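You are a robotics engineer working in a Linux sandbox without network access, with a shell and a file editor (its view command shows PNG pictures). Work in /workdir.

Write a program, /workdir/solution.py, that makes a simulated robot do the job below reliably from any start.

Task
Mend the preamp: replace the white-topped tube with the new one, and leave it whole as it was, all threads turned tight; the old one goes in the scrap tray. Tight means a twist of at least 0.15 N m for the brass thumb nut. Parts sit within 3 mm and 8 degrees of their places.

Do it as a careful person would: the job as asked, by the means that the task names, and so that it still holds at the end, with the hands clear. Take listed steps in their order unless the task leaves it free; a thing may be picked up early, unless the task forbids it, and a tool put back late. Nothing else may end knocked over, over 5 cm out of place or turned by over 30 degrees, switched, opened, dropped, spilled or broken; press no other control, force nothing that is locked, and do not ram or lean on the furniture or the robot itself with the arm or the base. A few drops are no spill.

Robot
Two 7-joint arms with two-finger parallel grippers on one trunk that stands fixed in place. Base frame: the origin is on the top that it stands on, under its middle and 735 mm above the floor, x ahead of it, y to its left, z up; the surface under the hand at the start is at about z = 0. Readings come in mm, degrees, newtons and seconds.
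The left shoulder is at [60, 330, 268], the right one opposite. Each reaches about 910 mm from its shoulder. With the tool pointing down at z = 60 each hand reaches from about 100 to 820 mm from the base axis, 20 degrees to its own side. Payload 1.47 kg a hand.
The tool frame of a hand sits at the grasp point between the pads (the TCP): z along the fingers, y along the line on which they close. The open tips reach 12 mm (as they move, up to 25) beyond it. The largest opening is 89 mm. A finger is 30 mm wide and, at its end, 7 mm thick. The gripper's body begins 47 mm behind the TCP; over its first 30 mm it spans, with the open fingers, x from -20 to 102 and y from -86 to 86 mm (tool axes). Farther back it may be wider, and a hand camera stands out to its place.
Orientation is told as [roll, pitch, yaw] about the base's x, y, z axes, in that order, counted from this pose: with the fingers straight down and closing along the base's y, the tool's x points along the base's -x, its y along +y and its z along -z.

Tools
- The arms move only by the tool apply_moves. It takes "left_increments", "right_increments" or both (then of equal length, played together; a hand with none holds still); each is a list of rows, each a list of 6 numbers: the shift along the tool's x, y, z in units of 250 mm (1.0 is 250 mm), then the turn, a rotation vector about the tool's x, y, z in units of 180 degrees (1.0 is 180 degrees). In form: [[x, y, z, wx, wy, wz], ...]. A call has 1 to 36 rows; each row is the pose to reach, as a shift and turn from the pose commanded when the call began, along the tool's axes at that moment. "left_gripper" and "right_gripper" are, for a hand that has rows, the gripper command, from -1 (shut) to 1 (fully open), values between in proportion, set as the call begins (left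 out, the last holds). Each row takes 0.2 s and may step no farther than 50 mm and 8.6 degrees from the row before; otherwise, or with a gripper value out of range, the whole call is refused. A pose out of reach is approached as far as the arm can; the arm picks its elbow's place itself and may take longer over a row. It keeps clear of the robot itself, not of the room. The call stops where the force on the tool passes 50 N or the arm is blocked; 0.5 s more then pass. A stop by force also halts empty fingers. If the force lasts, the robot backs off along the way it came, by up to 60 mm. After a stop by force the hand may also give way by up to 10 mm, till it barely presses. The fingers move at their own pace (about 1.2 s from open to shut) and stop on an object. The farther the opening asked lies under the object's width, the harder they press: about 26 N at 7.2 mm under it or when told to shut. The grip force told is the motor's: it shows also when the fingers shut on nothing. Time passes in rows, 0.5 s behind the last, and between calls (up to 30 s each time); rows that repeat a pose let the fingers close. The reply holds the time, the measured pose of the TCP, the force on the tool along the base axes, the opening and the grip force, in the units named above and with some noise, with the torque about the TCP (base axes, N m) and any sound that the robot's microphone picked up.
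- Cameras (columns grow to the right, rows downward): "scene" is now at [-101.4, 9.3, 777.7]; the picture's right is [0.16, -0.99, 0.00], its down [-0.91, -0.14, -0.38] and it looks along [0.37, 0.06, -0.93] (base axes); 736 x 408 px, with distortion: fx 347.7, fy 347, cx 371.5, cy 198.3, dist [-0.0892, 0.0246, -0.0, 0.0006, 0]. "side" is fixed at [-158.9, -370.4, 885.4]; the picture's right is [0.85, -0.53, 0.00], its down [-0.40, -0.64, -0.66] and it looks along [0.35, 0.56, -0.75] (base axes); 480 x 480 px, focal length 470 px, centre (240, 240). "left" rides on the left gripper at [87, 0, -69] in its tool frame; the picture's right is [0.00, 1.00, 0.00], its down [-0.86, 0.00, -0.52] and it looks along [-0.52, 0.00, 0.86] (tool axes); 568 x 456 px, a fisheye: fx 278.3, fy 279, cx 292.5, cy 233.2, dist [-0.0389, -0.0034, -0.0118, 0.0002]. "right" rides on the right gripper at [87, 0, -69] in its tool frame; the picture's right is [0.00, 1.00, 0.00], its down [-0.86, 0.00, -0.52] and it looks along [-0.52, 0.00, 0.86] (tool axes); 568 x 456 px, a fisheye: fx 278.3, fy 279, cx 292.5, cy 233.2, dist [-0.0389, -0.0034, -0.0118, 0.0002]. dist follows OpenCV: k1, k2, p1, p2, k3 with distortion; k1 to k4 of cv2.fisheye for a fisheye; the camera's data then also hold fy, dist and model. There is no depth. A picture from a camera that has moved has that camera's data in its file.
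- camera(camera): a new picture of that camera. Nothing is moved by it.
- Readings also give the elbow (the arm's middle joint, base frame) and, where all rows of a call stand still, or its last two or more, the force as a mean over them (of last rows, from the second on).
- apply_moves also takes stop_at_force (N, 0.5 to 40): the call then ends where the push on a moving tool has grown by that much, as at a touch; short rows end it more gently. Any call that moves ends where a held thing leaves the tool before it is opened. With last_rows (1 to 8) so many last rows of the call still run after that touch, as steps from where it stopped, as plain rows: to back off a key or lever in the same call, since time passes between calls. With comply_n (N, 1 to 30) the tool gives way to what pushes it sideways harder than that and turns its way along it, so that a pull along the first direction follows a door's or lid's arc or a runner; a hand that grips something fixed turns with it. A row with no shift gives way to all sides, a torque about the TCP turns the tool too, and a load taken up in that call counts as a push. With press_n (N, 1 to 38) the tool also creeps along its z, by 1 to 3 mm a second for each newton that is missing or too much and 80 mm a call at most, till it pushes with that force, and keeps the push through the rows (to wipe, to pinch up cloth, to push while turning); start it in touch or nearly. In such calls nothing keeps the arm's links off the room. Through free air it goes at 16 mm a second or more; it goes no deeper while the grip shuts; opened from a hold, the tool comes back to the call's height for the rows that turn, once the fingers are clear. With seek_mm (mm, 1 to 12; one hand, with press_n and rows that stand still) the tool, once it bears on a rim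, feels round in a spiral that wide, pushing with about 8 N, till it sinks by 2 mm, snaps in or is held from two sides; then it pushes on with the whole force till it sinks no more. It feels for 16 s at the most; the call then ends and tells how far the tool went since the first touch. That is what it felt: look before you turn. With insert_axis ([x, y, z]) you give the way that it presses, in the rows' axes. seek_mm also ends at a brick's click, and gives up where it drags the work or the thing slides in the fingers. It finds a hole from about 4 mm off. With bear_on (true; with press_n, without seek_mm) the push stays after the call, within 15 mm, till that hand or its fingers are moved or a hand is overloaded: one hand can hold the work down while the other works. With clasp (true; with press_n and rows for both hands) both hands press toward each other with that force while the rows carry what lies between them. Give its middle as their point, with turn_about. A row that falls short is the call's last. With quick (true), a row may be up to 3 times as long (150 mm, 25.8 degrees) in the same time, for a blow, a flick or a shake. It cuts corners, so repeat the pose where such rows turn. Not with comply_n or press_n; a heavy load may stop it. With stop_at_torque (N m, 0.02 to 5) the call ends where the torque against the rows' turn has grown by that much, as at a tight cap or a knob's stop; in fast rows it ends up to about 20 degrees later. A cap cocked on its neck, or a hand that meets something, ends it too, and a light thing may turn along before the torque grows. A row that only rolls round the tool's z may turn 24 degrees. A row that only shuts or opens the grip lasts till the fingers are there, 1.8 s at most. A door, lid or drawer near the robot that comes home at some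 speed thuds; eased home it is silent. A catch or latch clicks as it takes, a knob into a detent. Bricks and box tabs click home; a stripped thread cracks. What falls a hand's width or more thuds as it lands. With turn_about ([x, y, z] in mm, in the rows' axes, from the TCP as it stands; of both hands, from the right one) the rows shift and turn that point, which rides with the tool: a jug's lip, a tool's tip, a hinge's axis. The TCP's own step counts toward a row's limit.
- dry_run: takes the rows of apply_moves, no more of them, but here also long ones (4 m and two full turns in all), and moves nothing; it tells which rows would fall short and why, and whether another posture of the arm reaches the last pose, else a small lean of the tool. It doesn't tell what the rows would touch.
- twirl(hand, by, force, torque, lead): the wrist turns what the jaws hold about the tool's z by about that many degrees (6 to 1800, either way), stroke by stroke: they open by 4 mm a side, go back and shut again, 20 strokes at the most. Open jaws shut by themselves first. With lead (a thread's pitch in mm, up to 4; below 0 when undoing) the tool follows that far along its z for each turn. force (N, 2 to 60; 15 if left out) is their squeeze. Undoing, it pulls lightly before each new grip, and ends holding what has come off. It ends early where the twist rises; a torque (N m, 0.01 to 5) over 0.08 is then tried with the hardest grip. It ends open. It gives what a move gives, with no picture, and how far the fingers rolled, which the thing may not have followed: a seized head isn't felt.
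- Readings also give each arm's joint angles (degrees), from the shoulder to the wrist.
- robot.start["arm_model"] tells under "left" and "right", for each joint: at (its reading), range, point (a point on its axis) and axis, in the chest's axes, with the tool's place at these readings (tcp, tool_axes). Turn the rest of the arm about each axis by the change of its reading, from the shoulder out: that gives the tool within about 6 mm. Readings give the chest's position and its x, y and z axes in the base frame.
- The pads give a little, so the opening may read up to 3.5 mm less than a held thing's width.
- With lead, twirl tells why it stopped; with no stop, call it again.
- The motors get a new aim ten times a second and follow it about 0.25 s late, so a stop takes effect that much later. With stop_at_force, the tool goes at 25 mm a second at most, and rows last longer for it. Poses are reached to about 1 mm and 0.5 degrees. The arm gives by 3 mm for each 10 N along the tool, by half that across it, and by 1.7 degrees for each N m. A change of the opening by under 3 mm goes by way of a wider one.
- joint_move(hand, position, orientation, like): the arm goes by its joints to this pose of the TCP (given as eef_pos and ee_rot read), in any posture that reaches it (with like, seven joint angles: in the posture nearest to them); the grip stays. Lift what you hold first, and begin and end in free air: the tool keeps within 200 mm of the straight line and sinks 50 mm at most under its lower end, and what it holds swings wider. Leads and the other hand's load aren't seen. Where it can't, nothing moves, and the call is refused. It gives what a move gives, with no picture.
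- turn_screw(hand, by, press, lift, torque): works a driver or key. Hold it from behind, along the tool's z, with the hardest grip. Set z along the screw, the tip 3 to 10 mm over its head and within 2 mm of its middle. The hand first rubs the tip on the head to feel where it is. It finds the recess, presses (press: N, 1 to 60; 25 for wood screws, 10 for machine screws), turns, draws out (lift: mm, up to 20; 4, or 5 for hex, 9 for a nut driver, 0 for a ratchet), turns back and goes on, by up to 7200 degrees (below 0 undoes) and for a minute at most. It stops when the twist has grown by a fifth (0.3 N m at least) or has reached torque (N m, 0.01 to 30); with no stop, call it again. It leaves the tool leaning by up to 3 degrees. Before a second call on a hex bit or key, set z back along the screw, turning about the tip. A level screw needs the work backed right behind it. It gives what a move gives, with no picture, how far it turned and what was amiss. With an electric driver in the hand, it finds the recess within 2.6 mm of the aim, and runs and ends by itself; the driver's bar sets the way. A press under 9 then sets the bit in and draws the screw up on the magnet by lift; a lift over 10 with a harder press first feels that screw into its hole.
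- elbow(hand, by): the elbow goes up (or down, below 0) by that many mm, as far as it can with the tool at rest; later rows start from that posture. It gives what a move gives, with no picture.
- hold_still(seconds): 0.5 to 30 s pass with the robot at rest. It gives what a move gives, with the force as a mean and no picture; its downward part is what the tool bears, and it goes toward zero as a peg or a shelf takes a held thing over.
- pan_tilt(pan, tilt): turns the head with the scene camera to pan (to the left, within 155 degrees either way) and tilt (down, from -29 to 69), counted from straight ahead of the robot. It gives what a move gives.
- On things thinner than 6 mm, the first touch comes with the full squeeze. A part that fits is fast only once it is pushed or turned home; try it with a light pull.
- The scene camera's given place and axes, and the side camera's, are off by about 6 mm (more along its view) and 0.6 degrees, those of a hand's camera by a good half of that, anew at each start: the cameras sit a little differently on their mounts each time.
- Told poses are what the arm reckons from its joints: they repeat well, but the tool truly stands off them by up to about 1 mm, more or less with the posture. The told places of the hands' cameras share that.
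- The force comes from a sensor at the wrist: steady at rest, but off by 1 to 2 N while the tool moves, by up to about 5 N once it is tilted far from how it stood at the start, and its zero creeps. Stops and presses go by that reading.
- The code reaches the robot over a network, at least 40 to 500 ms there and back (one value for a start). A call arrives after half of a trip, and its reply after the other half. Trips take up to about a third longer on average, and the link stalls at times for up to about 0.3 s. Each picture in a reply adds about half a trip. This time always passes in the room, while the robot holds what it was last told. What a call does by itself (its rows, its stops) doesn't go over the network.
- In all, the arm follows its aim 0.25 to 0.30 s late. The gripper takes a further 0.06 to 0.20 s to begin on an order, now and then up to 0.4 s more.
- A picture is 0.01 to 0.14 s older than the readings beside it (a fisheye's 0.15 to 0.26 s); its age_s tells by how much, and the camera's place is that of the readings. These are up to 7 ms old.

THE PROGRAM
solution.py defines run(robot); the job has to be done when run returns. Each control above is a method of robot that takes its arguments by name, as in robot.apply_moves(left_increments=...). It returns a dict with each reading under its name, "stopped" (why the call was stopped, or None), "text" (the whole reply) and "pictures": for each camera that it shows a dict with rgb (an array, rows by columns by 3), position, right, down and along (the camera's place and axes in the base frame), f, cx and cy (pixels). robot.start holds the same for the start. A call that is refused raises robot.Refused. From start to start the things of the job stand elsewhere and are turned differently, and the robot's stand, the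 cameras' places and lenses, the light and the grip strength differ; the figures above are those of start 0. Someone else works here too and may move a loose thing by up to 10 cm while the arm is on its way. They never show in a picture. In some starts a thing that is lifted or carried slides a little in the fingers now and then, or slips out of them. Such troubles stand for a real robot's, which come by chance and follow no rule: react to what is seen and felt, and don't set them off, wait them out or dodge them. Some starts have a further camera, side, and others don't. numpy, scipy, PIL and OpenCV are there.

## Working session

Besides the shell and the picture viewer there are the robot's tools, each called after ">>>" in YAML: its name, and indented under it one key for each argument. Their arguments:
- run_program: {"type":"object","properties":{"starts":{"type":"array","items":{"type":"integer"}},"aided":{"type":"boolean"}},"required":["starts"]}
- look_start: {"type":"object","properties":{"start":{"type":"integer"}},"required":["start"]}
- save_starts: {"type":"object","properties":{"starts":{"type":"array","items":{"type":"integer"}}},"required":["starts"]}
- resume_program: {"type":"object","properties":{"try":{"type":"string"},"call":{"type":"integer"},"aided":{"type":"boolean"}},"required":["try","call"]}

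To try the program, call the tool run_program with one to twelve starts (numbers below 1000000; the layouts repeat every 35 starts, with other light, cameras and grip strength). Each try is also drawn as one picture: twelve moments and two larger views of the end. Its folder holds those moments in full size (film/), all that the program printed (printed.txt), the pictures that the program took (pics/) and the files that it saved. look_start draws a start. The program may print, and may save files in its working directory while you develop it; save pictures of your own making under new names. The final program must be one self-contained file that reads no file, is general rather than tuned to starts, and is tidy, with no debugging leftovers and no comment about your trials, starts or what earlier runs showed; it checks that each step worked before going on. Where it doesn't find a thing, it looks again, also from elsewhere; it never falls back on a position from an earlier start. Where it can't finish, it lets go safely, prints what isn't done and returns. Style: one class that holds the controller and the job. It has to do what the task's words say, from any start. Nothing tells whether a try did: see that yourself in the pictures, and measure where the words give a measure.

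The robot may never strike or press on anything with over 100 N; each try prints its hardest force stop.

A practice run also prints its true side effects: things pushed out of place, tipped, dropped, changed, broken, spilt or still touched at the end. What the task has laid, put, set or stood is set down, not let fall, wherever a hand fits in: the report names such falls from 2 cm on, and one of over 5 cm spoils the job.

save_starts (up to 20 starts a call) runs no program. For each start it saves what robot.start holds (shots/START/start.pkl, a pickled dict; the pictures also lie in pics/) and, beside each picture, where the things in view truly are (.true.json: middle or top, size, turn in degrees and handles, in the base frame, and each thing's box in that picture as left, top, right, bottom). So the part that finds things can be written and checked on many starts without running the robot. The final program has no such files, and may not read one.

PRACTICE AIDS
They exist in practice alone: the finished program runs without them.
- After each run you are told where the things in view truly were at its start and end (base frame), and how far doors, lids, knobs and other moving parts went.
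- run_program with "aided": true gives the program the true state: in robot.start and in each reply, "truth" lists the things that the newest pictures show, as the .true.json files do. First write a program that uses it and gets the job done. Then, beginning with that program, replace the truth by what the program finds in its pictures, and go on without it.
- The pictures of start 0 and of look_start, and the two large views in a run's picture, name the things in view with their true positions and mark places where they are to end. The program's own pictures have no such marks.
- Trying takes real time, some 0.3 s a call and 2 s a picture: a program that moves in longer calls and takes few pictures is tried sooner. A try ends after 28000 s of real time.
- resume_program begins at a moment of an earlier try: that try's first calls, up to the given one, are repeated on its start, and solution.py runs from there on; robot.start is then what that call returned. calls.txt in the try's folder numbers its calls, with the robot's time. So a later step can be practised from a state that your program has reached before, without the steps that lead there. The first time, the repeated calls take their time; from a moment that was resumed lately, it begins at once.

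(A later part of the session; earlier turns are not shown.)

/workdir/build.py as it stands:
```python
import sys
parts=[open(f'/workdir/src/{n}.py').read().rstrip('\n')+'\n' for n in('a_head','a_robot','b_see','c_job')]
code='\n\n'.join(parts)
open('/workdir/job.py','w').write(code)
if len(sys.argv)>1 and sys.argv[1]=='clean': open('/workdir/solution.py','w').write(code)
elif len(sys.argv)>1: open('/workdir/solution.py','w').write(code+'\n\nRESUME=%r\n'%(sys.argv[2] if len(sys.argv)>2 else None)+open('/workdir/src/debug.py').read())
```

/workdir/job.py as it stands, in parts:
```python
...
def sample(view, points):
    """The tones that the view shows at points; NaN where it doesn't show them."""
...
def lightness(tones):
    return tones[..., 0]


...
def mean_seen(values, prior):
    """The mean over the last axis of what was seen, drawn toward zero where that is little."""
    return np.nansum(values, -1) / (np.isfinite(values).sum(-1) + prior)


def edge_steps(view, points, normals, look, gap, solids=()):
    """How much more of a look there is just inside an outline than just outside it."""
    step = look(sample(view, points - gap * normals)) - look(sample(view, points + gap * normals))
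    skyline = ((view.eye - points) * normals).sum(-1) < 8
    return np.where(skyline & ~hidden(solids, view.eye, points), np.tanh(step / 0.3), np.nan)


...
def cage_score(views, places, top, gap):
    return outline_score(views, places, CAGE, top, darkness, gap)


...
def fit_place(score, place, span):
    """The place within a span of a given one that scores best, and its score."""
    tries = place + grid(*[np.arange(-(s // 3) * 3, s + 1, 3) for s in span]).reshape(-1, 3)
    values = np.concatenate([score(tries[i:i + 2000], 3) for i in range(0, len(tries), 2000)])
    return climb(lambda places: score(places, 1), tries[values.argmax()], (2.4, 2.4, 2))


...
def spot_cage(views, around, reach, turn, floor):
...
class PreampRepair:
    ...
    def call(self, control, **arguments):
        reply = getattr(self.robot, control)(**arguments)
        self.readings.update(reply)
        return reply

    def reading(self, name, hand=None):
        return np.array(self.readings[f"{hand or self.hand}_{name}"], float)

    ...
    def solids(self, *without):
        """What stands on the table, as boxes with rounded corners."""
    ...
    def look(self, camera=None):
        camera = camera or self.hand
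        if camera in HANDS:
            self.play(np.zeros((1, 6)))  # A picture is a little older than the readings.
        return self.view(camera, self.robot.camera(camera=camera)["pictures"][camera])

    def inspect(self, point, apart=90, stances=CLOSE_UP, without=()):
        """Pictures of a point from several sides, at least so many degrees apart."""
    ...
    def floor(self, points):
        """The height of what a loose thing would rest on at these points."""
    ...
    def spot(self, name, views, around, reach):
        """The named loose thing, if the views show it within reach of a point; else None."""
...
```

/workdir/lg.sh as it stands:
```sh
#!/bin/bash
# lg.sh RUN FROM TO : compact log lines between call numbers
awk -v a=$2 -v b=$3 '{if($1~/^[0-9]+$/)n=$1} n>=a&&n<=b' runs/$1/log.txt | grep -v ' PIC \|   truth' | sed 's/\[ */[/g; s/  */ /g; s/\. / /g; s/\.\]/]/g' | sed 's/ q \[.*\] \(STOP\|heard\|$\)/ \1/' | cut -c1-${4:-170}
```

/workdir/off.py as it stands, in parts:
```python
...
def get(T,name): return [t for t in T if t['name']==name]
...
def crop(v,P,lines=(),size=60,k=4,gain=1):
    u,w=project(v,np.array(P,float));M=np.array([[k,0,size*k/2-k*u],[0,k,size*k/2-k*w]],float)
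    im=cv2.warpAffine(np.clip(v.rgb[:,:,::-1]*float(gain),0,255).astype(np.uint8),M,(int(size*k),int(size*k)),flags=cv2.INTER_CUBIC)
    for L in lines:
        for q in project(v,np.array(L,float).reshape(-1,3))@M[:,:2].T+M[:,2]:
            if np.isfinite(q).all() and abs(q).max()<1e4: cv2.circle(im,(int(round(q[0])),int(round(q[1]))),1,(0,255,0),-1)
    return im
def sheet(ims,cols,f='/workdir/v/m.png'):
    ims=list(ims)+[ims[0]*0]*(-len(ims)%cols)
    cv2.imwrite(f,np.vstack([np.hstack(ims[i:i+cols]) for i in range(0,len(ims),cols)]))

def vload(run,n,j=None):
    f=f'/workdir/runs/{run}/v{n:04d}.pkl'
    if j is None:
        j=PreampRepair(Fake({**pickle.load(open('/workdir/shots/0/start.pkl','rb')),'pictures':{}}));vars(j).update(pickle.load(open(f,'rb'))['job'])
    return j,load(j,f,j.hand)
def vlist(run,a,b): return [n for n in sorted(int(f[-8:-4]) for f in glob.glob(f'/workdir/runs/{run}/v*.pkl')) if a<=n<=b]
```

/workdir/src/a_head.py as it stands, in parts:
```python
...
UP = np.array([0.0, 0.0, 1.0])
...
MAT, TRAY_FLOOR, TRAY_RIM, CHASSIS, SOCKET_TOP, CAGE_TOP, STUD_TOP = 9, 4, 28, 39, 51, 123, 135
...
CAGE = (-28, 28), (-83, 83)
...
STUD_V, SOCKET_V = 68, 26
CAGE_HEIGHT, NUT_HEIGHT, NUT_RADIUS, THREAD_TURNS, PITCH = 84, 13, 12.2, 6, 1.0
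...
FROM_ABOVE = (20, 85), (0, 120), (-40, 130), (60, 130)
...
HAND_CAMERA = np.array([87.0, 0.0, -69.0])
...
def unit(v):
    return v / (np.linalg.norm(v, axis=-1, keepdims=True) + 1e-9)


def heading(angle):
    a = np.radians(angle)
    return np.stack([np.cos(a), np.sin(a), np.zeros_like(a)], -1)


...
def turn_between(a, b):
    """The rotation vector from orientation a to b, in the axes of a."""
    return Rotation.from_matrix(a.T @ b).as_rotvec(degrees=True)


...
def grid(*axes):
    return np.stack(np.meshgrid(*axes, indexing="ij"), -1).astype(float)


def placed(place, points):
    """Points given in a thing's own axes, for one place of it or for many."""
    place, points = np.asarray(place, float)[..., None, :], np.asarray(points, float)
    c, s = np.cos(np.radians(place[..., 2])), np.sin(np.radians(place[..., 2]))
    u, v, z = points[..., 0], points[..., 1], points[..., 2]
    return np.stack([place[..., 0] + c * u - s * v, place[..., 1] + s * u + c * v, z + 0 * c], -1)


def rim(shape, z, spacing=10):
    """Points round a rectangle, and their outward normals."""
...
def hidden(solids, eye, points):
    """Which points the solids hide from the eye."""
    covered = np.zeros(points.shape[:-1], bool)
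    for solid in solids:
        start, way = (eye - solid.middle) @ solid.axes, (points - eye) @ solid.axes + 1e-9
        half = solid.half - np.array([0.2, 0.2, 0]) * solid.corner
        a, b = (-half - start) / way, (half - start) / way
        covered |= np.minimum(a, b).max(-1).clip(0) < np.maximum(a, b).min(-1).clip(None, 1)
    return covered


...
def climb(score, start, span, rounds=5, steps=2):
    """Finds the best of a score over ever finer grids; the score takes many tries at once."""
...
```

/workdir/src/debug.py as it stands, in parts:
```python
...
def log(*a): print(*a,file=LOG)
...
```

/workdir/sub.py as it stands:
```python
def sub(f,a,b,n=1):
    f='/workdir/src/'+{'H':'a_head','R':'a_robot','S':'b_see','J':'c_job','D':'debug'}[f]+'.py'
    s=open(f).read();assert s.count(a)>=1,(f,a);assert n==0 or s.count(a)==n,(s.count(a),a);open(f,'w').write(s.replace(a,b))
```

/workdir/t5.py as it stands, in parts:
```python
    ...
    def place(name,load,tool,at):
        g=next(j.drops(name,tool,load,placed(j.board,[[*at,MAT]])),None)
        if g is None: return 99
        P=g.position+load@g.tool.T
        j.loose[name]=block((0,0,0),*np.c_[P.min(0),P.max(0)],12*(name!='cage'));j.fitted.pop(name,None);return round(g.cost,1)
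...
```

```bash
cd /workdir && cat > lq.sh <<'E'
#!/bin/bash
# lq.sh RUN FROM TO : pose and joints only
awk -v a=$2 -v b=$3 '{if($1~/^[0-9]+$/)n=$1} n>=a&&n<=b' runs/$1/log.txt | grep -v ' PIC \|   truth' | grep -v '^[0-9]* t[0-9]* [rl] 1 ' | sed 's/\[ */[/g; s/  */ /g; s/\. / /g; s/\.\]/]/g; s/ F \[.*\] Mz.* q / q/; s/ t[0-9]* / /; s/\.[0-9]//g' | cut -c1-${4:-120}
E
chmod +x lq.sh; ./lq.sh 021_start11 262 340; grep 'spot_cage\|^## put' runs/021_start3/log.txt | head -5;  ./lq.sh 021_start3 436 462
```

```text
263 r 11 [230 -5 162] [0 -0 -90] q[46 -15 16 144 5 51 -32] 
264 r 13 {'stop_at_force': 5} [230 -4 99] [0 -0 -90] q[45 -7 18 148 3 39 -30] 
265 r 10 {'stop_at_force': 4} [230 -4 93 ] [0 -0 -90] q[45 -6 18 148 3 38 -30] STOP stopped in row 6 (right hand): the f
267 r 5 [229 -5 162] [0 -0 -90] q[45 -15 17 144 6 51 -32] 
## put the old tube in the tray after call 267 19:31:40 preamp [244 200 0]
270 r 19 [223 200 220 ] [-0 0 0] q[52 18 24 97 -8 67 -102] 
274 r 14 [244 220 220] [-0 0 -90] q[60 22 13 90 -5 69 -16] 
278 r 14 [264 200 220 ] [-0 0 180] q[70 19 -1 94 0 67 69] 
282 r 15 [244 180 220] [0 0 90] q[78 14 -9 100 2 66 158] 
 = fit_place [2442, 2009, -01] 07
 = whiteness 01
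 = whiteness -19
287 r 4 [244 176 174] [-0 15 90] q[81 28 -11 87 0 80 160] 
 = fit_tube [2446, 176, 77] 04
290 r 14 {'stop_at_force': 8} [244 177 104] [-0 15 90] q[80 32 -11 92 1 70 160] 
292 r 6 [243 177 120] [0 15 90] q[80 31 -11 92 1 72 160] heard: pop
293 r 4 [244 177 174] [0 15 90] q[80 28 -11 87 0 80 160] 
295 r 17 [253 -221 139] [0 15 90] q[65 -40 -25 163 -28 70 151] 
 = spot_tray {centre=[2538, -2317, 28]}
298 r 13 {'stop_at_force': 5} [254 -220 76] [0 15 90] q[65 -29 -29 168 -32 53 153] 
299 r 10 {'stop_at_force': 4} [254 -220 68] [0 15 90] q[64 -27 -29 168 -32 51 153] STOP stopped in row 6 (right hand): t
301 r 5 [253 -221 138] [0 15 90] q[64 -40 -24 163 -28 69 150] 
304 r 9 [209 -301 140] [0 -0 60] q[38 -84 -28 178 -28 86 156] 
308 r 22 [344 -223 220] [0 -0 -180] q[92 -64 -53 144 -46 88 64] 
309 r 3 [344 -224 141] [0 -0 -180] q[92 -64 -65 152 -56 78 66] 
313 r 22 [230 -151 141] [0 0 -78] q[112 -80 -59 161 -58 90 -6] 
314 r 5 [208 -145 140] [0 0 -60] q[116 -82 -58 163 -57 92 -19] 
 = spot_tube {centre=[2533, -2242, 41] axis=[0, 0, 1] score=03}
## fit the new tube after call 316 19:32:55 preamp [244 200 -0]
318 r 7 [259 30 145 ] [-0 0 -30] q[157 -69 -77 130 -66 86 -41] 
322 r 13 [383 63 145] [0 -0 -120] q[162 -57 -91 110 -59 78 29] 
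326 r 22 [317 -96 147] [-0 -0 82] q[104 -34 -60 147 -35 57 168] 
327 r 2 [313 -101 145] [-0 -0 75] q[99 -32 -55 149 -32 55 172] 
 = spot_tube {centre=[3365, -146, 46] axis=[0, 0, 1] score=07}
 = mark_bearing -372
332 r 4 [336 -13 143] [0 0 91] q[121 -8 -72 134 -10 49 146] 
 = fit_tube [3362, -124, 46] 09
335 r 14 {'stop_at_force': 8} [337 -14 74] [-0 0 91] q[114 14 -64 138 20 38 124] 
337 r 6 [336 -14 90 ] [-0 0 91] q[118 10 -68 138 14 39 128] 
338 r 4 [336 -14 143] [0 0 91] q[121 -9 -71 135 -11 49 146] 
339 dry right hand would fall short: row 14, 15, 16, 17, 18 (row 14: the arm would meet the robot's body; short by 5 mm 
!! there is no clear way for the arm
## set the new tube down after call 339 19:33:19 preamp [244 200 -0]
340 r 4 [337 -14 164] [0 0 91] q[118 -12 -67 133 -14 53 149] 
## put the old tube in the tray after call 292 19:32:15 preamp [244.6 201.5  -0.1]
## put the cage back after call 450 19:35:43 preamp [245.1 201.8  -0.2]
   = spot_cage None
   = spot_cage None
   = spot_cage None
436 r 14 [225 201 220] [-0 -0 0] q[47 19 30 96 -11 67 -100] 
440 r 14 [245 221 219] [-0 0 -90] q[57 23 18 89 -7 69 -14] 
444 r 14 [265 201 219] [-0 -0 -180] q[63 20 6 93 -2 67 70] 
448 r 15 [245 181 220] [0 -0 90] q[75 14 -6 100 2 65 159] 
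 = fit_place [2454, 2015, -01] 03
 = fit_tube [2446, 1743, 77] 03
 = mark_bearing 1799
## put the cage back after call 450 19:35:43 preamp [245 201 -0]
452 r 17 [319 -2 158] [-0 -0 180] q[60 -5 -8 134 -1 50 52] 
456 r 22 [223 59 158] [0 -0 -92] q[68 -4 -1 133 0 50 -21] 
457 r 9 [184 75 158] [-0 -0 -60] q[71 -3 2 133 0 51 -47] 
 = spot_cage None
 = spot_cage None
461 r 10 [224 201 223 ] [-0 0 -0] q[73 17 0 96 0 67 -107] 
```

```bash
cd /workdir && cat > t6.py <<'E'
from off import *
V=[]
for n in vlist('021_start3',451,460): j,v=vload('021_start3',n);V.append(v)
p=j.last_seen['cage'];print(p,j.loose['cage'].middle)
for vs in([V[0]],[V[1]],V):
  for top in(84,93): print(top,fit_place(lambda pl,gap:cage_score(vs,pl,top,gap),np.r_[p[:2],0],(25,25,6)))
pts=placed((230,-4,0),rim(CAGE,93,6)[0])
sheet([crop(v,(230,-4,80),[pts],size=400,k=1.5) for v in V],2)
E
python3 t6.py
```

```text
[229.76  -3.    58.3 ] [229.76  -3.    58.3 ]
84 (array([231.41, -14.55,   8.5 ]), np.float64(0.05520641463143485))
93 (array([243.03, -11.63,   8.56]), np.float64(0.057339747746785484))
84 (array([237.71, -13.13,  -0.62]), np.float64(0.3447728590531783))
93 (array([230.06,  -4.35,  -0.62]), np.float64(0.3452335704456676))
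84 (array([238.23,   4.2 ,  -0.25]), np.float64(0.2054962952931722))
93 (array([230.06,  -4.35,  -0.62]), np.float64(0.3452335704456676))
```

View /workdir/v/m.png

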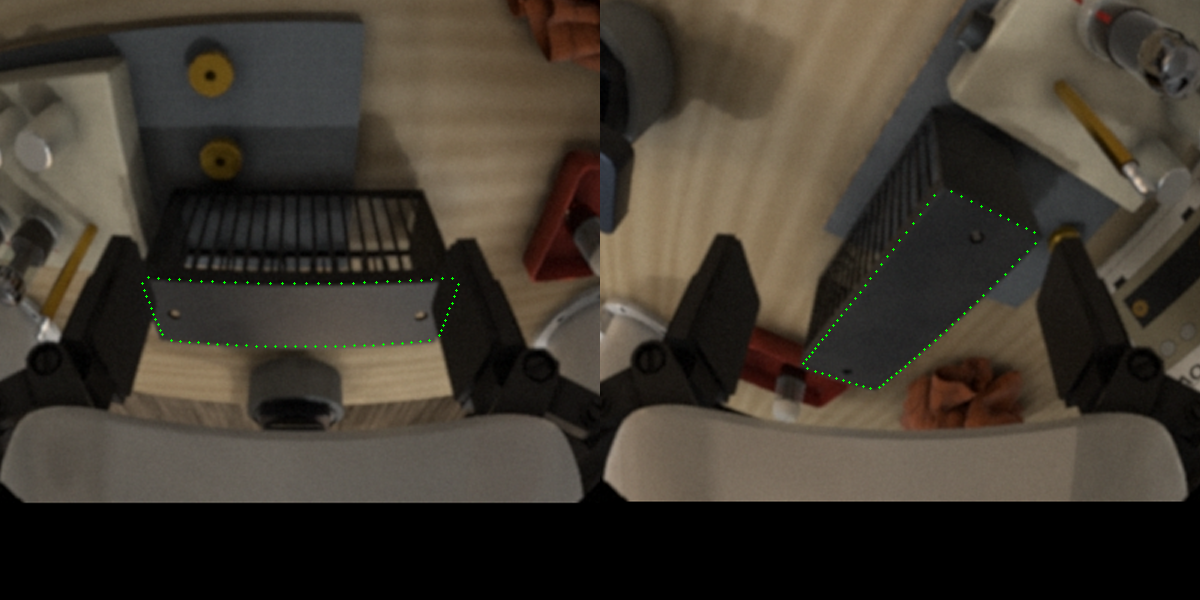

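```bash
cd /workdir && python3 - <<'E'
from sub import sub
sub('S','''def edge_steps(view, points, normals, look, gap, solids=()):
    """How much more of a look there is just inside an outline than just outside it."""
    step = look(sample(view, points - gap * normals)) - look(sample(view, points + gap * normals))
    skyline = ((view.eye - points) * normals).sum(-1) < 8
    return np.where(skyline & ~hidden(solids, view.eye, points), np.tanh(step / 0.3), np.nan)


def outline_score(views, places, shape, z, look, gap, solids=()):
    """How well a rectangle's edge shows at each of these places."""
    own, outward = rim(shape, z, max(4 * gap, 6))
    points = placed(places, own)
    normals = placed(places, own + outward) - points
    steps = [edge_steps(view, points, normals, look, gap, solids) for view in views]
    return mean_seen(np.concatenate(steps, -1), len(own) / 4)


def cage_score(views, places, top, gap):
    return outline_score(views, places, CAGE, top, darkness, gap)
''','''def outline_score(views, places, shape, z, look, gap, solids=(), wall=0):
    """How much more of a look there is just inside a rectangle than outside it, at each place.

    The edges that face the camera count only if a wall's height is given, and then at its foot.
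    """
    own, outward = rim(shape, z, max(4 * gap, 6))
    tops = placed(places, own)
    normals, steps = placed(places, own + outward) - tops, []
    for view in views:
        facing = ((view.eye - tops) * normals).sum(-1) > 8
        points = tops - facing[..., None] * UP * wall
        step = look(sample(view, points - gap * normals)) - look(sample(view, points + gap * normals))
        unseen = hidden(solids, view.eye, points) | facing & (wall == 0)
        steps.append(np.where(unseen, np.nan, np.tanh(step / 0.3)))
    return mean_seen(np.concatenate(steps, -1), len(own) / 4)


def cage_score(views, places, top, gap):
    return outline_score(views, places, CAGE, top, darkness, gap, wall=CAGE_HEIGHT)
''')
sub('J','''        return [np.r_[(goal.position - self.aim.position) @ self.aim.tool,
                      turn_between(self.aim.tool, goal.tool)] for goal in path]
''','''        """Rows of mm and degrees through these poses; the turn may grow beyond half a circle."""
        rows = [np.zeros(6)]
        for goal in path:
            turn = turn_between(self.aim.tool, goal.tool)
            turn = min(turn, turn - 360 * unit(turn), key=lambda way: np.linalg.norm(way - rows[-1][3:]))
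            rows.append(np.r_[(goal.position - self.aim.position) @ self.aim.tool, turn])
        return rows[1:]
''')
sub('J','''        for goal in islice(goals, 10):
            path''','''        if abs(self.reading("joint angles")[2]) > 45:
            self.call("elbow", hand=self.hand, by=200)
        for goal in islice(goals, 10):
            path''')
sub('J','''                if not hidden(solids, goal.position + goal.tool @ HAND_CAMERA, point):
''','''                if (np.linalg.norm((goal.position - self.models[self.hand].point[0])[:2]) > 200
                        and not hidden(solids, goal.position + goal.tool @ HAND_CAMERA, point)):
''')
sub('J','''                views = self.inspect(point, apart, without=[name])
''','''                views = (self.inspect(np.r_[point[:2], MAT + CAGE_HEIGHT + 20], apart, FROM_ABOVE)
                         if name == "cage" else self.inspect(point, apart, without=[name]))
''')
E
python3 build.py && python3 t6.py && cat > t7.py <<'E'
from off import *
for run,a,b in(('021_start3',236,262),('021_start11',236,258),('020_start0',303,321),('021_start3',460,476)):
    V=[]
    for n in vlist(run,a,b): j,v=vload(run,n);V.append(v)
    C=get(v.truth,'tube cage')[0]['centre'];top=C[2]+42
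    print(run,C,len(V),[float(cage_score([v],[np.r_[C[:2],0]],top,2)[0].round(2)) for v in V],fit_place(lambda pl,gap:cage_score(V,pl,top,gap),np.r_[C[:2],0],(9,9,3)))
t0=time.time();print(j.spot('cage',V,j.board,520),time.time()-t0)
E
python3 t7.py
```

```text
[229.76  -3.    58.3 ] [229.76  -3.    58.3 ]
84 (array([221.73,   0.45,  -0.06]), np.float64(0.43929104094809673))
93 (array([228.18,  -5.4 ,  -0.38]), np.float64(0.44709530282527843))
84 (array([235.61,   0.75,  -1.06]), np.float64(0.461837607370296))
93 (array([231.03,   4.05,  -0.06]), np.float64(0.6132550375802176))
84 (array([232.83,   0.75,  -0.25]), np.float64(0.3396980022561961))
93 (array([230.13,   3.  ,  -0.81]), np.float64(0.569784047652264))Traceback (most recent call last):
  File "/workdir/t7.py", line 5, in <module>
    C=get(v.truth,'tube cage')[0]['centre'];top=C[2]+42
          ^
NameError: name 'v' is not defined. Did you mean: 'V'?
```

```bash
cd /workdir && cat > t7.py <<'E'
from off import *
import subprocess
def after(run,word):
    L=[l for l in open(f'runs/{run}/log.txt') if l.startswith('## '+word)][0];return int(L.split('after call ')[1].split()[0])
for run,a,k in(('021_start3',after('021_start3','take off the cage'),3),('021_start11',after('021_start11','take off the cage'),3),('020_start0',303,3),('021_start3',451,2),('021_start3',460,4)):
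    V=[]
    for n in vlist(run,a,a+30)[:k]: j,v=vload(run,n);V.append(v)
    C=get(v.truth,'tube cage')[0]['centre'];top=C[2]+42;S=j.solids('cage','old tube','other tube','new tube')
    for wall in(0,84):
        f=lambda vs,pl,gap:outline_score(vs,pl,CAGE,top,darkness,gap,S,wall)
        print(run,C,wall,[float(f([v],[np.r_[C[:2],0]],2)[0].round(2)) for v in V],fit_place(lambda pl,gap:f(V,pl,gap),np.r_[C[:2],0],(18,18,3)))
E
python3 t7.py
```

```text
021_start3 [245.0, 201.0, 81.0] 0 [0.31, 0.55, 0.55] (array([244.7 , 200.85,  -0.12]), np.float64(0.4902835422092014))
021_start3 [245.0, 201.0, 81.0] 84 [0.45, 0.64, 0.55] (array([244.7 , 200.85,  -0.12]), np.float64(0.5279309032409172))
021_start11 [245.0, 200.0, 81.0] 0 [0.3, 0.55, 0.54] (array([244.4 , 200.23,  -0.31]), np.float64(0.5385242693990634))
021_start11 [245.0, 200.0, 81.0] 84 [0.43, 0.65, 0.54] (array([244.4 , 200.08,  -0.31]), np.float64(0.5769822587851088))
020_start0 [195.0, 150.0, 81.0] 0 [0.14, 0.19, 0.35] (array([194.32, 148.35,   1.06]), np.float64(0.3481678585354373))
020_start0 [195.0, 150.0, 81.0] 84 [0.47, 0.45, 0.47] (array([195.07, 149.85,   0.38]), np.float64(0.45167114508985984))
021_start3 [230.0, -4.0, 51.0] 0 [0.0, 0.37] (array([230.  ,  -8.72,  -0.75]), np.float64(0.3319038450717926))
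021_start3 [230.0, -4.0, 51.0] 84 [0.48, 0.49] (array([230.15,   2.75,  -0.88]), np.float64(0.5696103621502312))
021_start3 [230.0, -4.0, 51.0] 0 [0.39, 0.34, 0.45, 0.06] (array([229.03, -13.22,  -0.25]), np.float64(0.4025422080618436))
021_start3 [230.0, -4.0, 51.0] 84 [0.51, 0.34, 0.43, -0.16] (array([229.18,   1.32,  -0.31]), np.float64(0.486943609703521))
```

```bash
cd /workdir && cat > t8.py <<'E'
from off import *
ims=[]
for run,a,k in(('021_start3',451,6),('021_start3',505,3),('020_start0',497,3)):
    for n in vlist(run,a,a+30)[:k]:
        j,v=vload(run,n);C=get(v.truth,'tube cage')[0]['centre']
        for sv in(68,-68): ims.append(crop(v,(C[0],C[1]+sv,C[2]+42),size=40,k=3,gain=1.5))
sheet(ims,12)
E
python3 t8.py; ls runs | tail -22 | tr '\n' ' '
```

```text
012_start0 013_start0 014_start0 014_start1 014_start10 014_start11 014_start13 014_start18 014_start19 014_start2 014_start22 014_start24 014_start34 014_start6 015_start0 016_start0 017_start0 018_start0 019_start0 020_start0 021_start11 021_start3 
```

View /workdir/v/m.png

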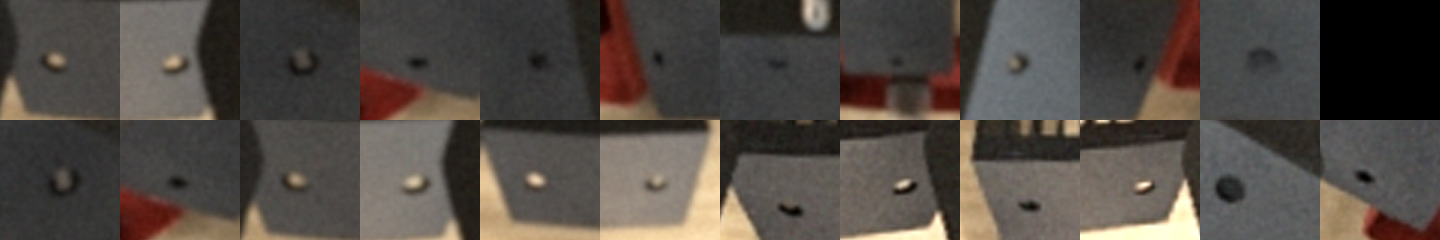

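```bash
cd /workdir && python3 - <<'E'
from sub import sub
sub('S','''def cage_score(views, places, top, gap):
    return outline_score(views, places, CAGE, top, darkness, gap, wall=CAGE_HEIGHT)
''','''def cage_score(views, places, gap, top, solids=()):
    return outline_score(views, places, CAGE, top, darkness, gap, solids, CAGE_HEIGHT)


def hole_score(views, places, top):
    """How well the stud holes show, bright or dark, in the even top of a cage at each place."""
    holes = placed(places, [[0, STUD_V, top], [0, -STUD_V, top]])[..., None, :]
    ring, terms = heading(np.arange(0, 360, 30.0)), []
    for view in views:
        inner, around = (lightness(sample(view, holes + ring * r)) for r in (2, 4.4))
        level = around.mean(-1, keepdims=True)
        terms.append(np.tanh(np.abs(inner - level) / 0.25) - np.tanh(np.abs(around - level) / 0.25))
    return mean_seen(np.stack(terms, -1).reshape(len(holes), -1), 3)
''')
sub('S','cage_score(views, places, CAGE_TOP, gap)','cage_score(views, places, gap, CAGE_TOP)')
sub('S','''def spot_cage(views, around, reach, turn, floor):
    fits = []
    for ground in (0, MAT):
        top = ground + CAGE_HEIGHT
        place, score = fit_place(lambda places, gap: cage_score(views, places, top, gap),
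                                 np.r_[around[:2], turn], (min(reach, 150),) * 2 + (min(reach / 4, 45),))
        if floor(np.r_[place[:2], 0]) == ground and score > 0.45:
''','''def spot_cage(views, around, reach, turn, floor, solids):
    fits = []
    for ground in (0, MAT):
        top, span = ground + CAGE_HEIGHT, (min(reach, 150),) * 2 + (min(reach / 4, 45),)
        outline = partial(cage_score, views, top=top, solids=solids)
        place, _ = fit_place(outline, np.r_[around[:2], turn], span)
        place, score = climb(lambda places: outline(places, 1.5) + hole_score(views, places, top),
                             place, (6, 12, 2), 4, 6)
        if floor(np.r_[place[:2], 0]) == ground and score > 0.45:
''')
sub('J','spot_cage(views, around, reach, self.preamp[2], self.floor)','spot_cage(views, around, reach, self.preamp[2], self.floor, solids)')
sub('J','if cage_score([view], [place], top, 2)[0] < 0.3:','if cage_score([view], [place], 2, top)[0] < 0.2:')
sub('J','''            place, score = climb(lambda places: cage_score([view], places, top, 1),
                                 (*hand.position[:2], self.preamp[2]), (0, 6, 0), 4, 4)
            if score > 0.3:
''','''            place, score = climb(lambda places: hole_score([view], places, top),
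                                 (*hand.position[:2], self.preamp[2]), (2, 10, 0), 3, 10)
            if score > 0.2:
''')
sub('D',"for _n in('fit_nut',","for _n in('climb','fit_nut',")
E
python3 build.py && cat > t7.py <<'E'
from off import *
for run,a,k in(('021_start3',451,2),('021_start3',460,4),('021_start3',505,2)):
    V=[]
    for n in vlist(run,a,a+30)[:k]: j,v=vload(run,n);V.append(v)
    C=np.array(get(v.truth,'tube cage')[0]['centre'])
    for r,off in((25,0),(140,60)):
        t0=time.time();f=j.spot('cage',V,C+off,r);print(C,f and (f.place,f.score,hole_score(V,[f.place],93)),round(time.time()-t0,1))
t0=time.time();print(j.spot('cage',V,C+[150,-200,0],100),time.time()-t0)
import subprocess
for run in('020_start0','021_start3','021_start11'):
    L=[l for l in open(f'runs/{run}/log.txt') if l.startswith('## take off the cage')][0];a=int(L.split('after call ')[1].split()[0])
    j,v=vload(run,vlist(run,a,a+30)[3]);print(run,cage_score([v],[j.preamp],2,123),cage_score([v],[j.preamp+[8,0,0]],2,123),cage_score([v],[j.preamp+[0,20,0]],2,123))
E
python3 t7.py
```

```text
[230.  -4.  51.] (array([230.03,  -4.28,  -0.83]), np.float64(0.9855953105855142), array([0.43])) 8.7
[230.  -4.  51.] (array([230.03,  -4.28,  -0.83]), np.float64(0.9855953105855142), array([0.43])) 84.5
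[230.  -4.  51.] (array([229.17,  -5.33,  -0.31]), np.float64(0.9249427833797047), array([0.49])) 16.7
[230.  -4.  51.] (array([229.17,  -5.33,  -0.31]), np.float64(0.9249427833797047), array([0.49])) 179.1
[230.  -4.  51.] (array([230.  ,  -4.25,  -0.46]), np.float64(0.9575321914026977), array([0.41])) 8.0
[230.  -4.  51.] (array([230.  ,  -4.25,  -0.46]), np.float64(0.9575321914026977), array([0.41])) 95.1
namespace(centre=array([ 425.6 , -168.38,   84.  ]), place=array([ 425.6 , -168.38,   -0.77]), score=np.float64(0.5273081179821131), solid=namespace(middle=array([ 425.6 , -168.38,   42.  ]), axes=array([[ 1.  ,  0.01,  0.  ],
       [-0.01,  1.  ,  0.  ],
       [ 0.  ,  0.  ,  1.  ]]), corner=0, top=84, half=array([28., 83., 42.]))) 36.803725719451904
020_start0 [0.47] [0.16] [0.34]Traceback (most recent call last):
  File "/workdir/t7.py", line 12, in <module>
    j,v=vload(run,vlist(run,a,a+30)[3]);print(run,cage_score([v],[j.preamp],2,123),cage_score([v],[j.preamp+[8,0,0]],2,123),cage_score([v],[j.preamp+[0,20,0]],2,123))
                  ~~~~~~~~~~~~~~~~~^^^
IndexError: list index out of range
```

```bash
cd /workdir && python3 - <<'E'
from sub import sub
sub('H','''    covered = np.zeros(points.shape[:-1], bool)
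    for solid in solids:
''','''    covered, span = np.zeros(points.shape[:-1], bool), np.vstack([eye, points.reshape(-1, 3)]).T.copy()
    low, high = span.min(1), span.max(1)
    for solid in solids:
        if (np.abs(solid.middle - (low + high) / 2) > (high - low) / 2 + np.abs(solid.axes) @ solid.half).any():
            continue
''')
sub('S','def cage_score(views, places, gap, top, solids=()):','def cage_score(views, places, gap, top):')
sub('S','darkness, gap, solids, CAGE_HEIGHT)','darkness, gap, wall=CAGE_HEIGHT)')
sub('S','def spot_cage(views, around, reach, turn, floor, solids):','def spot_cage(views, around, reach, turn, floor):')
sub('S','partial(cage_score, views, top=top, solids=solids)','partial(cage_score, views, top=top)')
sub('S','== ground and score > 0.45','== ground and score > 0.65')
sub('J','self.preamp[2], self.floor, solids)','self.preamp[2], self.floor)')
sub('S','''    tries = place + grid(*[np.arange(-(s // 3) * 3, s + 1, 3) for s in span]).reshape(-1, 3)
    values = np.concatenate([score(tries[i:i + 2000], 3) for i in range(0, len(tries), 2000)])
    return climb(lambda places: score(places, 1), tries[values.argmax()], (2.4, 2.4, 2))
''','''    step = 3 if span[0] < 50 else 5
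    tries = place + grid(*[np.arange(-(s // step) * step, s + 1, step) for s in span]).reshape(-1, 3)
    values = np.concatenate([score(tries[i:i + 2000], step) for i in range(0, len(tries), 2000)])
    return climb(lambda places: score(places, 1), tries[values.argmax()], np.array([0.8, 0.8, 0.7]) * step)
''')
E
python3 build.py dev && python3 t7.py 2>&1 | head -7 | cut -c1-150
```

```text
[230.  -4.  51.] (array([230.1 ,  -4.2 ,  -0.78]), np.float64(0.985542587944459), array([0.43])) 0.9
[230.  -4.  51.] (array([230.12,  -4.38,  -0.89]), np.float64(0.9846845497926622), array([0.43])) 1.8
[230.  -4.  51.] (array([229.1 ,  -5.22,  -0.38]), np.float64(0.9088504399480046), array([0.49])) 1.7
[230.  -4.  51.] (array([229.12,  -5.38,  -0.19]), np.float64(0.9081660928812113), array([0.49])) 3.5
[230.  -4.  51.] (array([229.97,  -4.15,  -0.44]), np.float64(0.9593521415151076), array([0.41])) 0.9
[230.  -4.  51.] (array([229.88,  -4.12,  -0.48]), np.float64(0.9558563030586041), array([0.41])) 1.9
None 1.106987714767456
```

```bash
cd /workdir && python3 build.py dev /workdir/runs/021_start3/s0450.pkl; sed -n '449,452p' runs/021_start3/calls.txt | cut -c1-150
```

```text
449 797.1 s apply_moves
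450 797.2 s camera
451 798.7 s dry_run
452 803.0 s apply_moves
```

>>> resume_program:
  try: "021_start3"
  call: 450
  aided: true

```text
start 3: the program ran to its end; ended at 3077 s after 1871 calls; force stops 0; side effects: none; picture: runs/022_start3/film.png
truly, at the start (base frame, mm): tube cage middle [245.0, 200.0, 81.0], turned -90.0 degrees; tube middle [245.0, 226.0, 77.0], turned -90.0 degrees; tube middle [230.0, 340.0, 46.0], turned -56.0 degrees; brass thumb nut middle [245.0, 268.0, 129.0], turned -90.0 degrees; brass thumb nut middle [245.0, 132.0, 129.0], turned -90.0 degrees; white-topped tube middle [245.0, 174.0, 77.0], turned -90.0 degrees; scrap tray top [229.0, -238.0, 4.0], turned -93.0 degrees; preamp leaflet middle [504.0, 210.0, 133.0], turned -91.0 degrees; tube preamp middle [269.0, 200.0, 72.0], turned -90.0 degrees; preamp board middle [275.0, 200.0, 12.0], turned -90.0 degrees; teal band t-shirt middle [455.0, 622.0, 36.0], its own corners (two of the hem, then the upper outer ends) [[376.0, 622.0, 2.0], [448.0, 633.0, 2.0], [502.0, 529.0, 1.0], [400.0, 705.0, 1.0]], the middle of its top edge [537.0, 609.0, 5.0], 19% lying open; orange band t-shirt middle [445.0, -222.0, 36.0], its own corners (two of the hem, then the upper outer ends) [[524.0, -222.0, 2.0], [452.0, -233.0, 2.0], [398.0, -129.0, 1.0], [500.0, -305.0, 1.0]], the middle of its top edge [363.0, -209.0, 5.0], 19% lying open
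truly, at the end (base frame, mm): tube cage middle [247.0, 201.0, 81.0], turned -89.0 degrees; tube middle [247.0, 228.0, 77.0], turned -90.0 degrees; tube middle [248.0, 176.0, 77.0], turned -87.0 degrees; brass thumb nut middle [247.0, 270.0, 129.0], turned 145.0 degrees; brass thumb nut middle [248.0, 134.0, 129.0], turned -157.0 degrees; white-topped tube middle [232.0, -229.0, 41.0], turned -81.0 degrees; scrap tray top [229.0, -238.0, 4.0], turned -93.0 degrees; orange band t-shirt middle [445.0, -222.0, 36.0], its own corners (two of the hem, then the upper outer ends) [[524.0, -222.0, 2.0], [452.0, -233.0, 2.0], [398.0, -129.0, 1.0], [500.0, -305.0, 1.0]], the middle of its top edge [363.0, -209.0, 5.0], 19% lying open; preamp leaflet middle [504.0, 210.0, 133.0], turned -91.0 degrees; tube preamp middle [271.0, 202.0, 72.0], turned -90.0 degrees; scrap tray middle [229.0, -238.0, 14.0], turned -93.0 degrees; preamp board middle [276.0, 201.0, 12.0], turned -90.0 degrees
Trying to tighten the right nut: the right nut doesn't get tight
Trying to tighten the right nut: the right nut doesn't get tight
Trying to tighten the right nut: the right nut doesn't get tight
Trying to tighten the right nut: the right nut doesn't get tight
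Trying to tighten the left nut: the left nut doesn't get tight
Trying to tighten the left nut: the left nut doesn't get tight
Trying to tighten the left nut: the left nut doesn't get tight
Trying to tighten the left nut: the left nut doesn't get tight
Trying to tighten the left nut: the left nut doesn't get tight
Not done: tighten the left nut
```

```bash
cd /workdir; ./lg.sh 022_start3 450 530 175 | grep -v '^[0-9]* t[0-9]* r 1 \[.*w [48]'
```

```text
452 t802 r 16 [250 -2.8 198 ] [-0 0 -180] F [-0.5 -0.4 0.2] Mz 0.0 w 88.8 
456 t807 r 18 [220.5 14.2 198.6] [0 -0 -60] F [-0.6 -0.5 0.1] Mz 0.0 w 88.8 
 = spot_cage {centre=[229.96, -3.5, 93.0] place=[229.96, -3.5, -0.6] score=1.13}
460 t811 r 1 {'gripper': 0.75} [220.4 14.1 198.5] [0 -0 -60] F [-0.4 -0.4 0 ] Mz 0.0 w 77.5 
461 t813 r 9 [229.7 -3.6 161.4] [-0 -0 -91] F [-0.2 -0.2 0 ] Mz 0.0 w 77.5 
462 t814 r 1 [229.7 -3.4 161.7] [-0 -0 -91] F [-0.4 -0.2 0.4] Mz 0.0 w 77.5 
464 t818 r 14 {'stop_at_force': 8} [229.7 -2.8 92.1] [-0 -0 -91] F [-0.4 -0.6 0.2] Mz 0.0 w 77.5 
465 t820 r 1 {'gripper': -1.0} [229.7 -2.8 92.5] [-0 -0 -91] F [-0.4 -0.5 0.5] Mz -0.01 w 56.0 
466 t822 r 6 [229.5 -3.3 108.7] [-0 -0 -91] F [-0.5 -0.3 -1.7] Mz 0.0 w 56.0 
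467 t824 r 4 [229.7 -3.9 162.1] [-0 -0 -91] F [-0.2 0.1 -1.3] Mz 0.0 w 56.0 
468 t825 r 4 [230.1 -2.8 211.1] [-0 -0 -91] F [-0.6 -0.5 -1.4] Mz 0.0 w 56.0 
470 t828 r 8 [244.4 201.5 241.4] [0 0 -90] F [-0.6 -0.4 -1.6] Mz 0.0 w 56.0 
471 t828 r 1 [244.3 201.3 241.7] [0 0 -90] F [-0.3 -0.6 -1.5] Mz 0.0 w 56.0 
 = climb [244.1, 200.75, -0.21] 0.57
473 t830 r 2 [244.8 202.5 241.4] [0 0 -90] F [-0.4 -0.3 -1.6] Mz -0.01 w 56.0 
474 t835 r 21 {'stop_at_force': 5} [245.3 202 140.7] [0 0 -90] F [-0.5 -0.5 -1.6] Mz 0.01 w 56.0 
475 t836 r 4 {'stop_at_force': 4} [244.8 202.1 133.5] [0 0 -90] F [-0.7 -0.3 -1.1] Mz 0.0 w 56.0 
476 t837 r 2 {'stop_at_force': 5} [245.1 202.7 129.6] [0 0 -90] F [-0.5 -0.6 -1.3] Mz 0.0 w 56.0 
477 t839 r 6 {'stop_at_force': 4} [245.1 202.6 122.7] [0 0 -90] F [-0.7 -0.3 -1.3] Mz 0.0 w 56.0 STOP stopped in row 6 (right hand): the force on the tool changed by as much a
478 t856 r 10 {'press_n': 8, 'seek_mm': 4} [244.6 200.9 121.4] [-0 1 -89] F [-2.8 -7.8 10.7] Mz -0.01 w 56.0 
479 t859 r 1 {'gripper': 0.53} [244.6 201 121.4] [-0 1 -89] F [-0.5 -0.2 0.2] Mz 0.0 w 67.5 
480 t860 r 5 [244.6 201.3 184.8] [-0 0 -89] F [-0.5 -0.2 0.2] Mz 0.0 w 67.5 
481 t862 r 2 [244.7 201.2 191.6] [-0 1 -89] F [-0.3 0.1 0.1] Mz 0.0 w 67.5 
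483 t863 r 1 {'gripper': 1.0} [244.7 201 191.4] [-0 1 -89] F [-0.7 -0.2 0.1] Mz 0.0 w 88.5 
484 t865 r 5 [235.5 219.3 209.9] [0 -0 -60] F [-0.6 -0.6 0.3] Mz 0.0 w 88.5 
488 t871 r 18 [264.8 201.7 209.7] [-0 -0 -180] F [-0.7 -0.4 0.8] Mz -0.01 w 88.5 
 = fit_place [244.84, 201.08, 0.05] 0.52
## tighten the right nut after call 490 20:06:20 preamp [244.8 201.1 0.1]
492 t875 r 8 [373.2 62.3 136.8] [0 -0 -150] F [-0.5 -0.2 0.5] Mz -0.01 w 88.5 
496 t881 r 22 [306.4 57.3 142.3] [0 0 -71] F [-0.5 -0.5 0 ] Mz 0.0 w 88.5 
497 t886 r 21 [248.5 42.1 116.5] [0 -0 -0] F [-0.3 -0.3 0.3] Mz 0.0 w 88.5 
 = spot_nut {centre=[338.05, 43.73, 22.0]}
501 t889 r 1 {'gripper': -0.1} [248.5 42.2 116.7] [0 -0 -0] F [-0.5 -0.4 0.2] Mz 0.0 w 39.5 
502 t891 r 6 [338.5 44 106.6] [0 0 -15] F [-0.7 -0.6 0.7] Mz 0.0 w 39.5 
503 t892 r 1 [338.3 43.9 106.6] [0 -0 -15] F [-0.5 -0.6 0.6] Mz 0.0 w 39.5 
 = fit_nut [338.18, 44.21, 22.0] 0.57
505 t896 r 15 {'stop_at_force': 8} [337.7 43.7 36.1] [0 0 -15] F [-0.6 -0.5 0.3] Mz 0.0 w 39.5 
506 t898 r 1 {'gripper': -1.0} [337.7 43.7 36.3] [0 0 -15] F [-0.5 0.1 0.7] Mz 0.0 w 24.8 
507 t899 r 6 [337.9 43.7 52.3] [0 0 -15] F [-0.4 -0.2 -0.4] Mz 0.0 w 24.8 
508 t901 r 4 [338.4 44.3 106.6] [0 0 -15] F [-0.4 -0.8 -0.4] Mz 0.0 w 24.8 
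510 t906 r 22 [265.2 118.7 185.5] [0 -0 -148] F [-0.6 -0.7 0 ] Mz 0.0 w 24.8 
511 t908 r 7 [245 133.4 196.2] [0 -0 180] F [-0.5 -0.7 0 ] Mz -0.02 w 24.8 
512 t911 r 7 {'stop_at_force': 5} [244.9 133.2 163.4] [0 -0 180] F [0 -0.6 0.3] Mz 0.0 w 24.5 
513 t912 r 5 {'stop_at_force': 4} [245.3 133.1 156.2] [0 -0 180] F [-0.3 -0.5 0.6] Mz -0.01 w 24.5 STOP stopped in row 5 (right hand): the force on the tool changed by as much
514 t919 r 10 {'press_n': 5, 'seek_mm': 4} [245.5 132.8 155.7] [-1 0 -179] F [-0.4 0.4 0.8] Mz 0.0 w 24.0 STOP stopped in row 10 (right hand): it sank and bears again, or is h
515 t920 r 1 {'gripper': -0.19} [245.4 132.8 155.7] [-1 0 -179] F [-0.2 -0.1 0.2] Mz 0.0 w 36.0 
516 t922 r 5 [245.2 133 225.5] [-1 0 -179] F [-0.4 -0.4 0.1] Mz 0.0 w 36.0 
518 t924 r 1 {'gripper': 0.01} [245.3 133 225.3] [-1 0 -179] F [-0.5 -0.3 0.3] Mz 0.0 w 44.8 
519 t927 r 12 [245 132.7 194.3] [-0 0 108] F [-0.8 -0.4 0.3] Mz 0.0 w 44.8 
523 t933 r 22 [245.1 133.1 193.9] [0 -0 -99] F [-0.6 -0.3 0 ] Mz 0.0 w 44.8 
524 t935 r 5 [244.8 133.2 193.8] [0 -0 -72] F [-0.5 0 0.2] Mz 0.0 w 44.8 
 = fit_nut [244.98, 133.39, 142.05] 0.73
527 t937 r 2 [244.7 133.1 186.9] [0 -0 -72] F [-0.4 -0.3 0.1] Mz 0.0 w 44.8 
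528 t939 r 6 {'stop_at_force': 8} [245 133.9 157.4] [-0 0 -72] F [-0.6 -0.2 0.3] Mz -0.01 w 44.8 
529 t941 r 1 {'gripper': -1.0} [244.5 133.7 157.3] [-0 0 -72] F [-1.9 -1 0.7] Mz -0.02 w 24.5 
530 t944 r 12 {'stop_at_torque': 0.12} [244.7 132.6 156.7] [-0 0 108] F [-1 -3 1.5] Mz 0.01 w 24.5 
```

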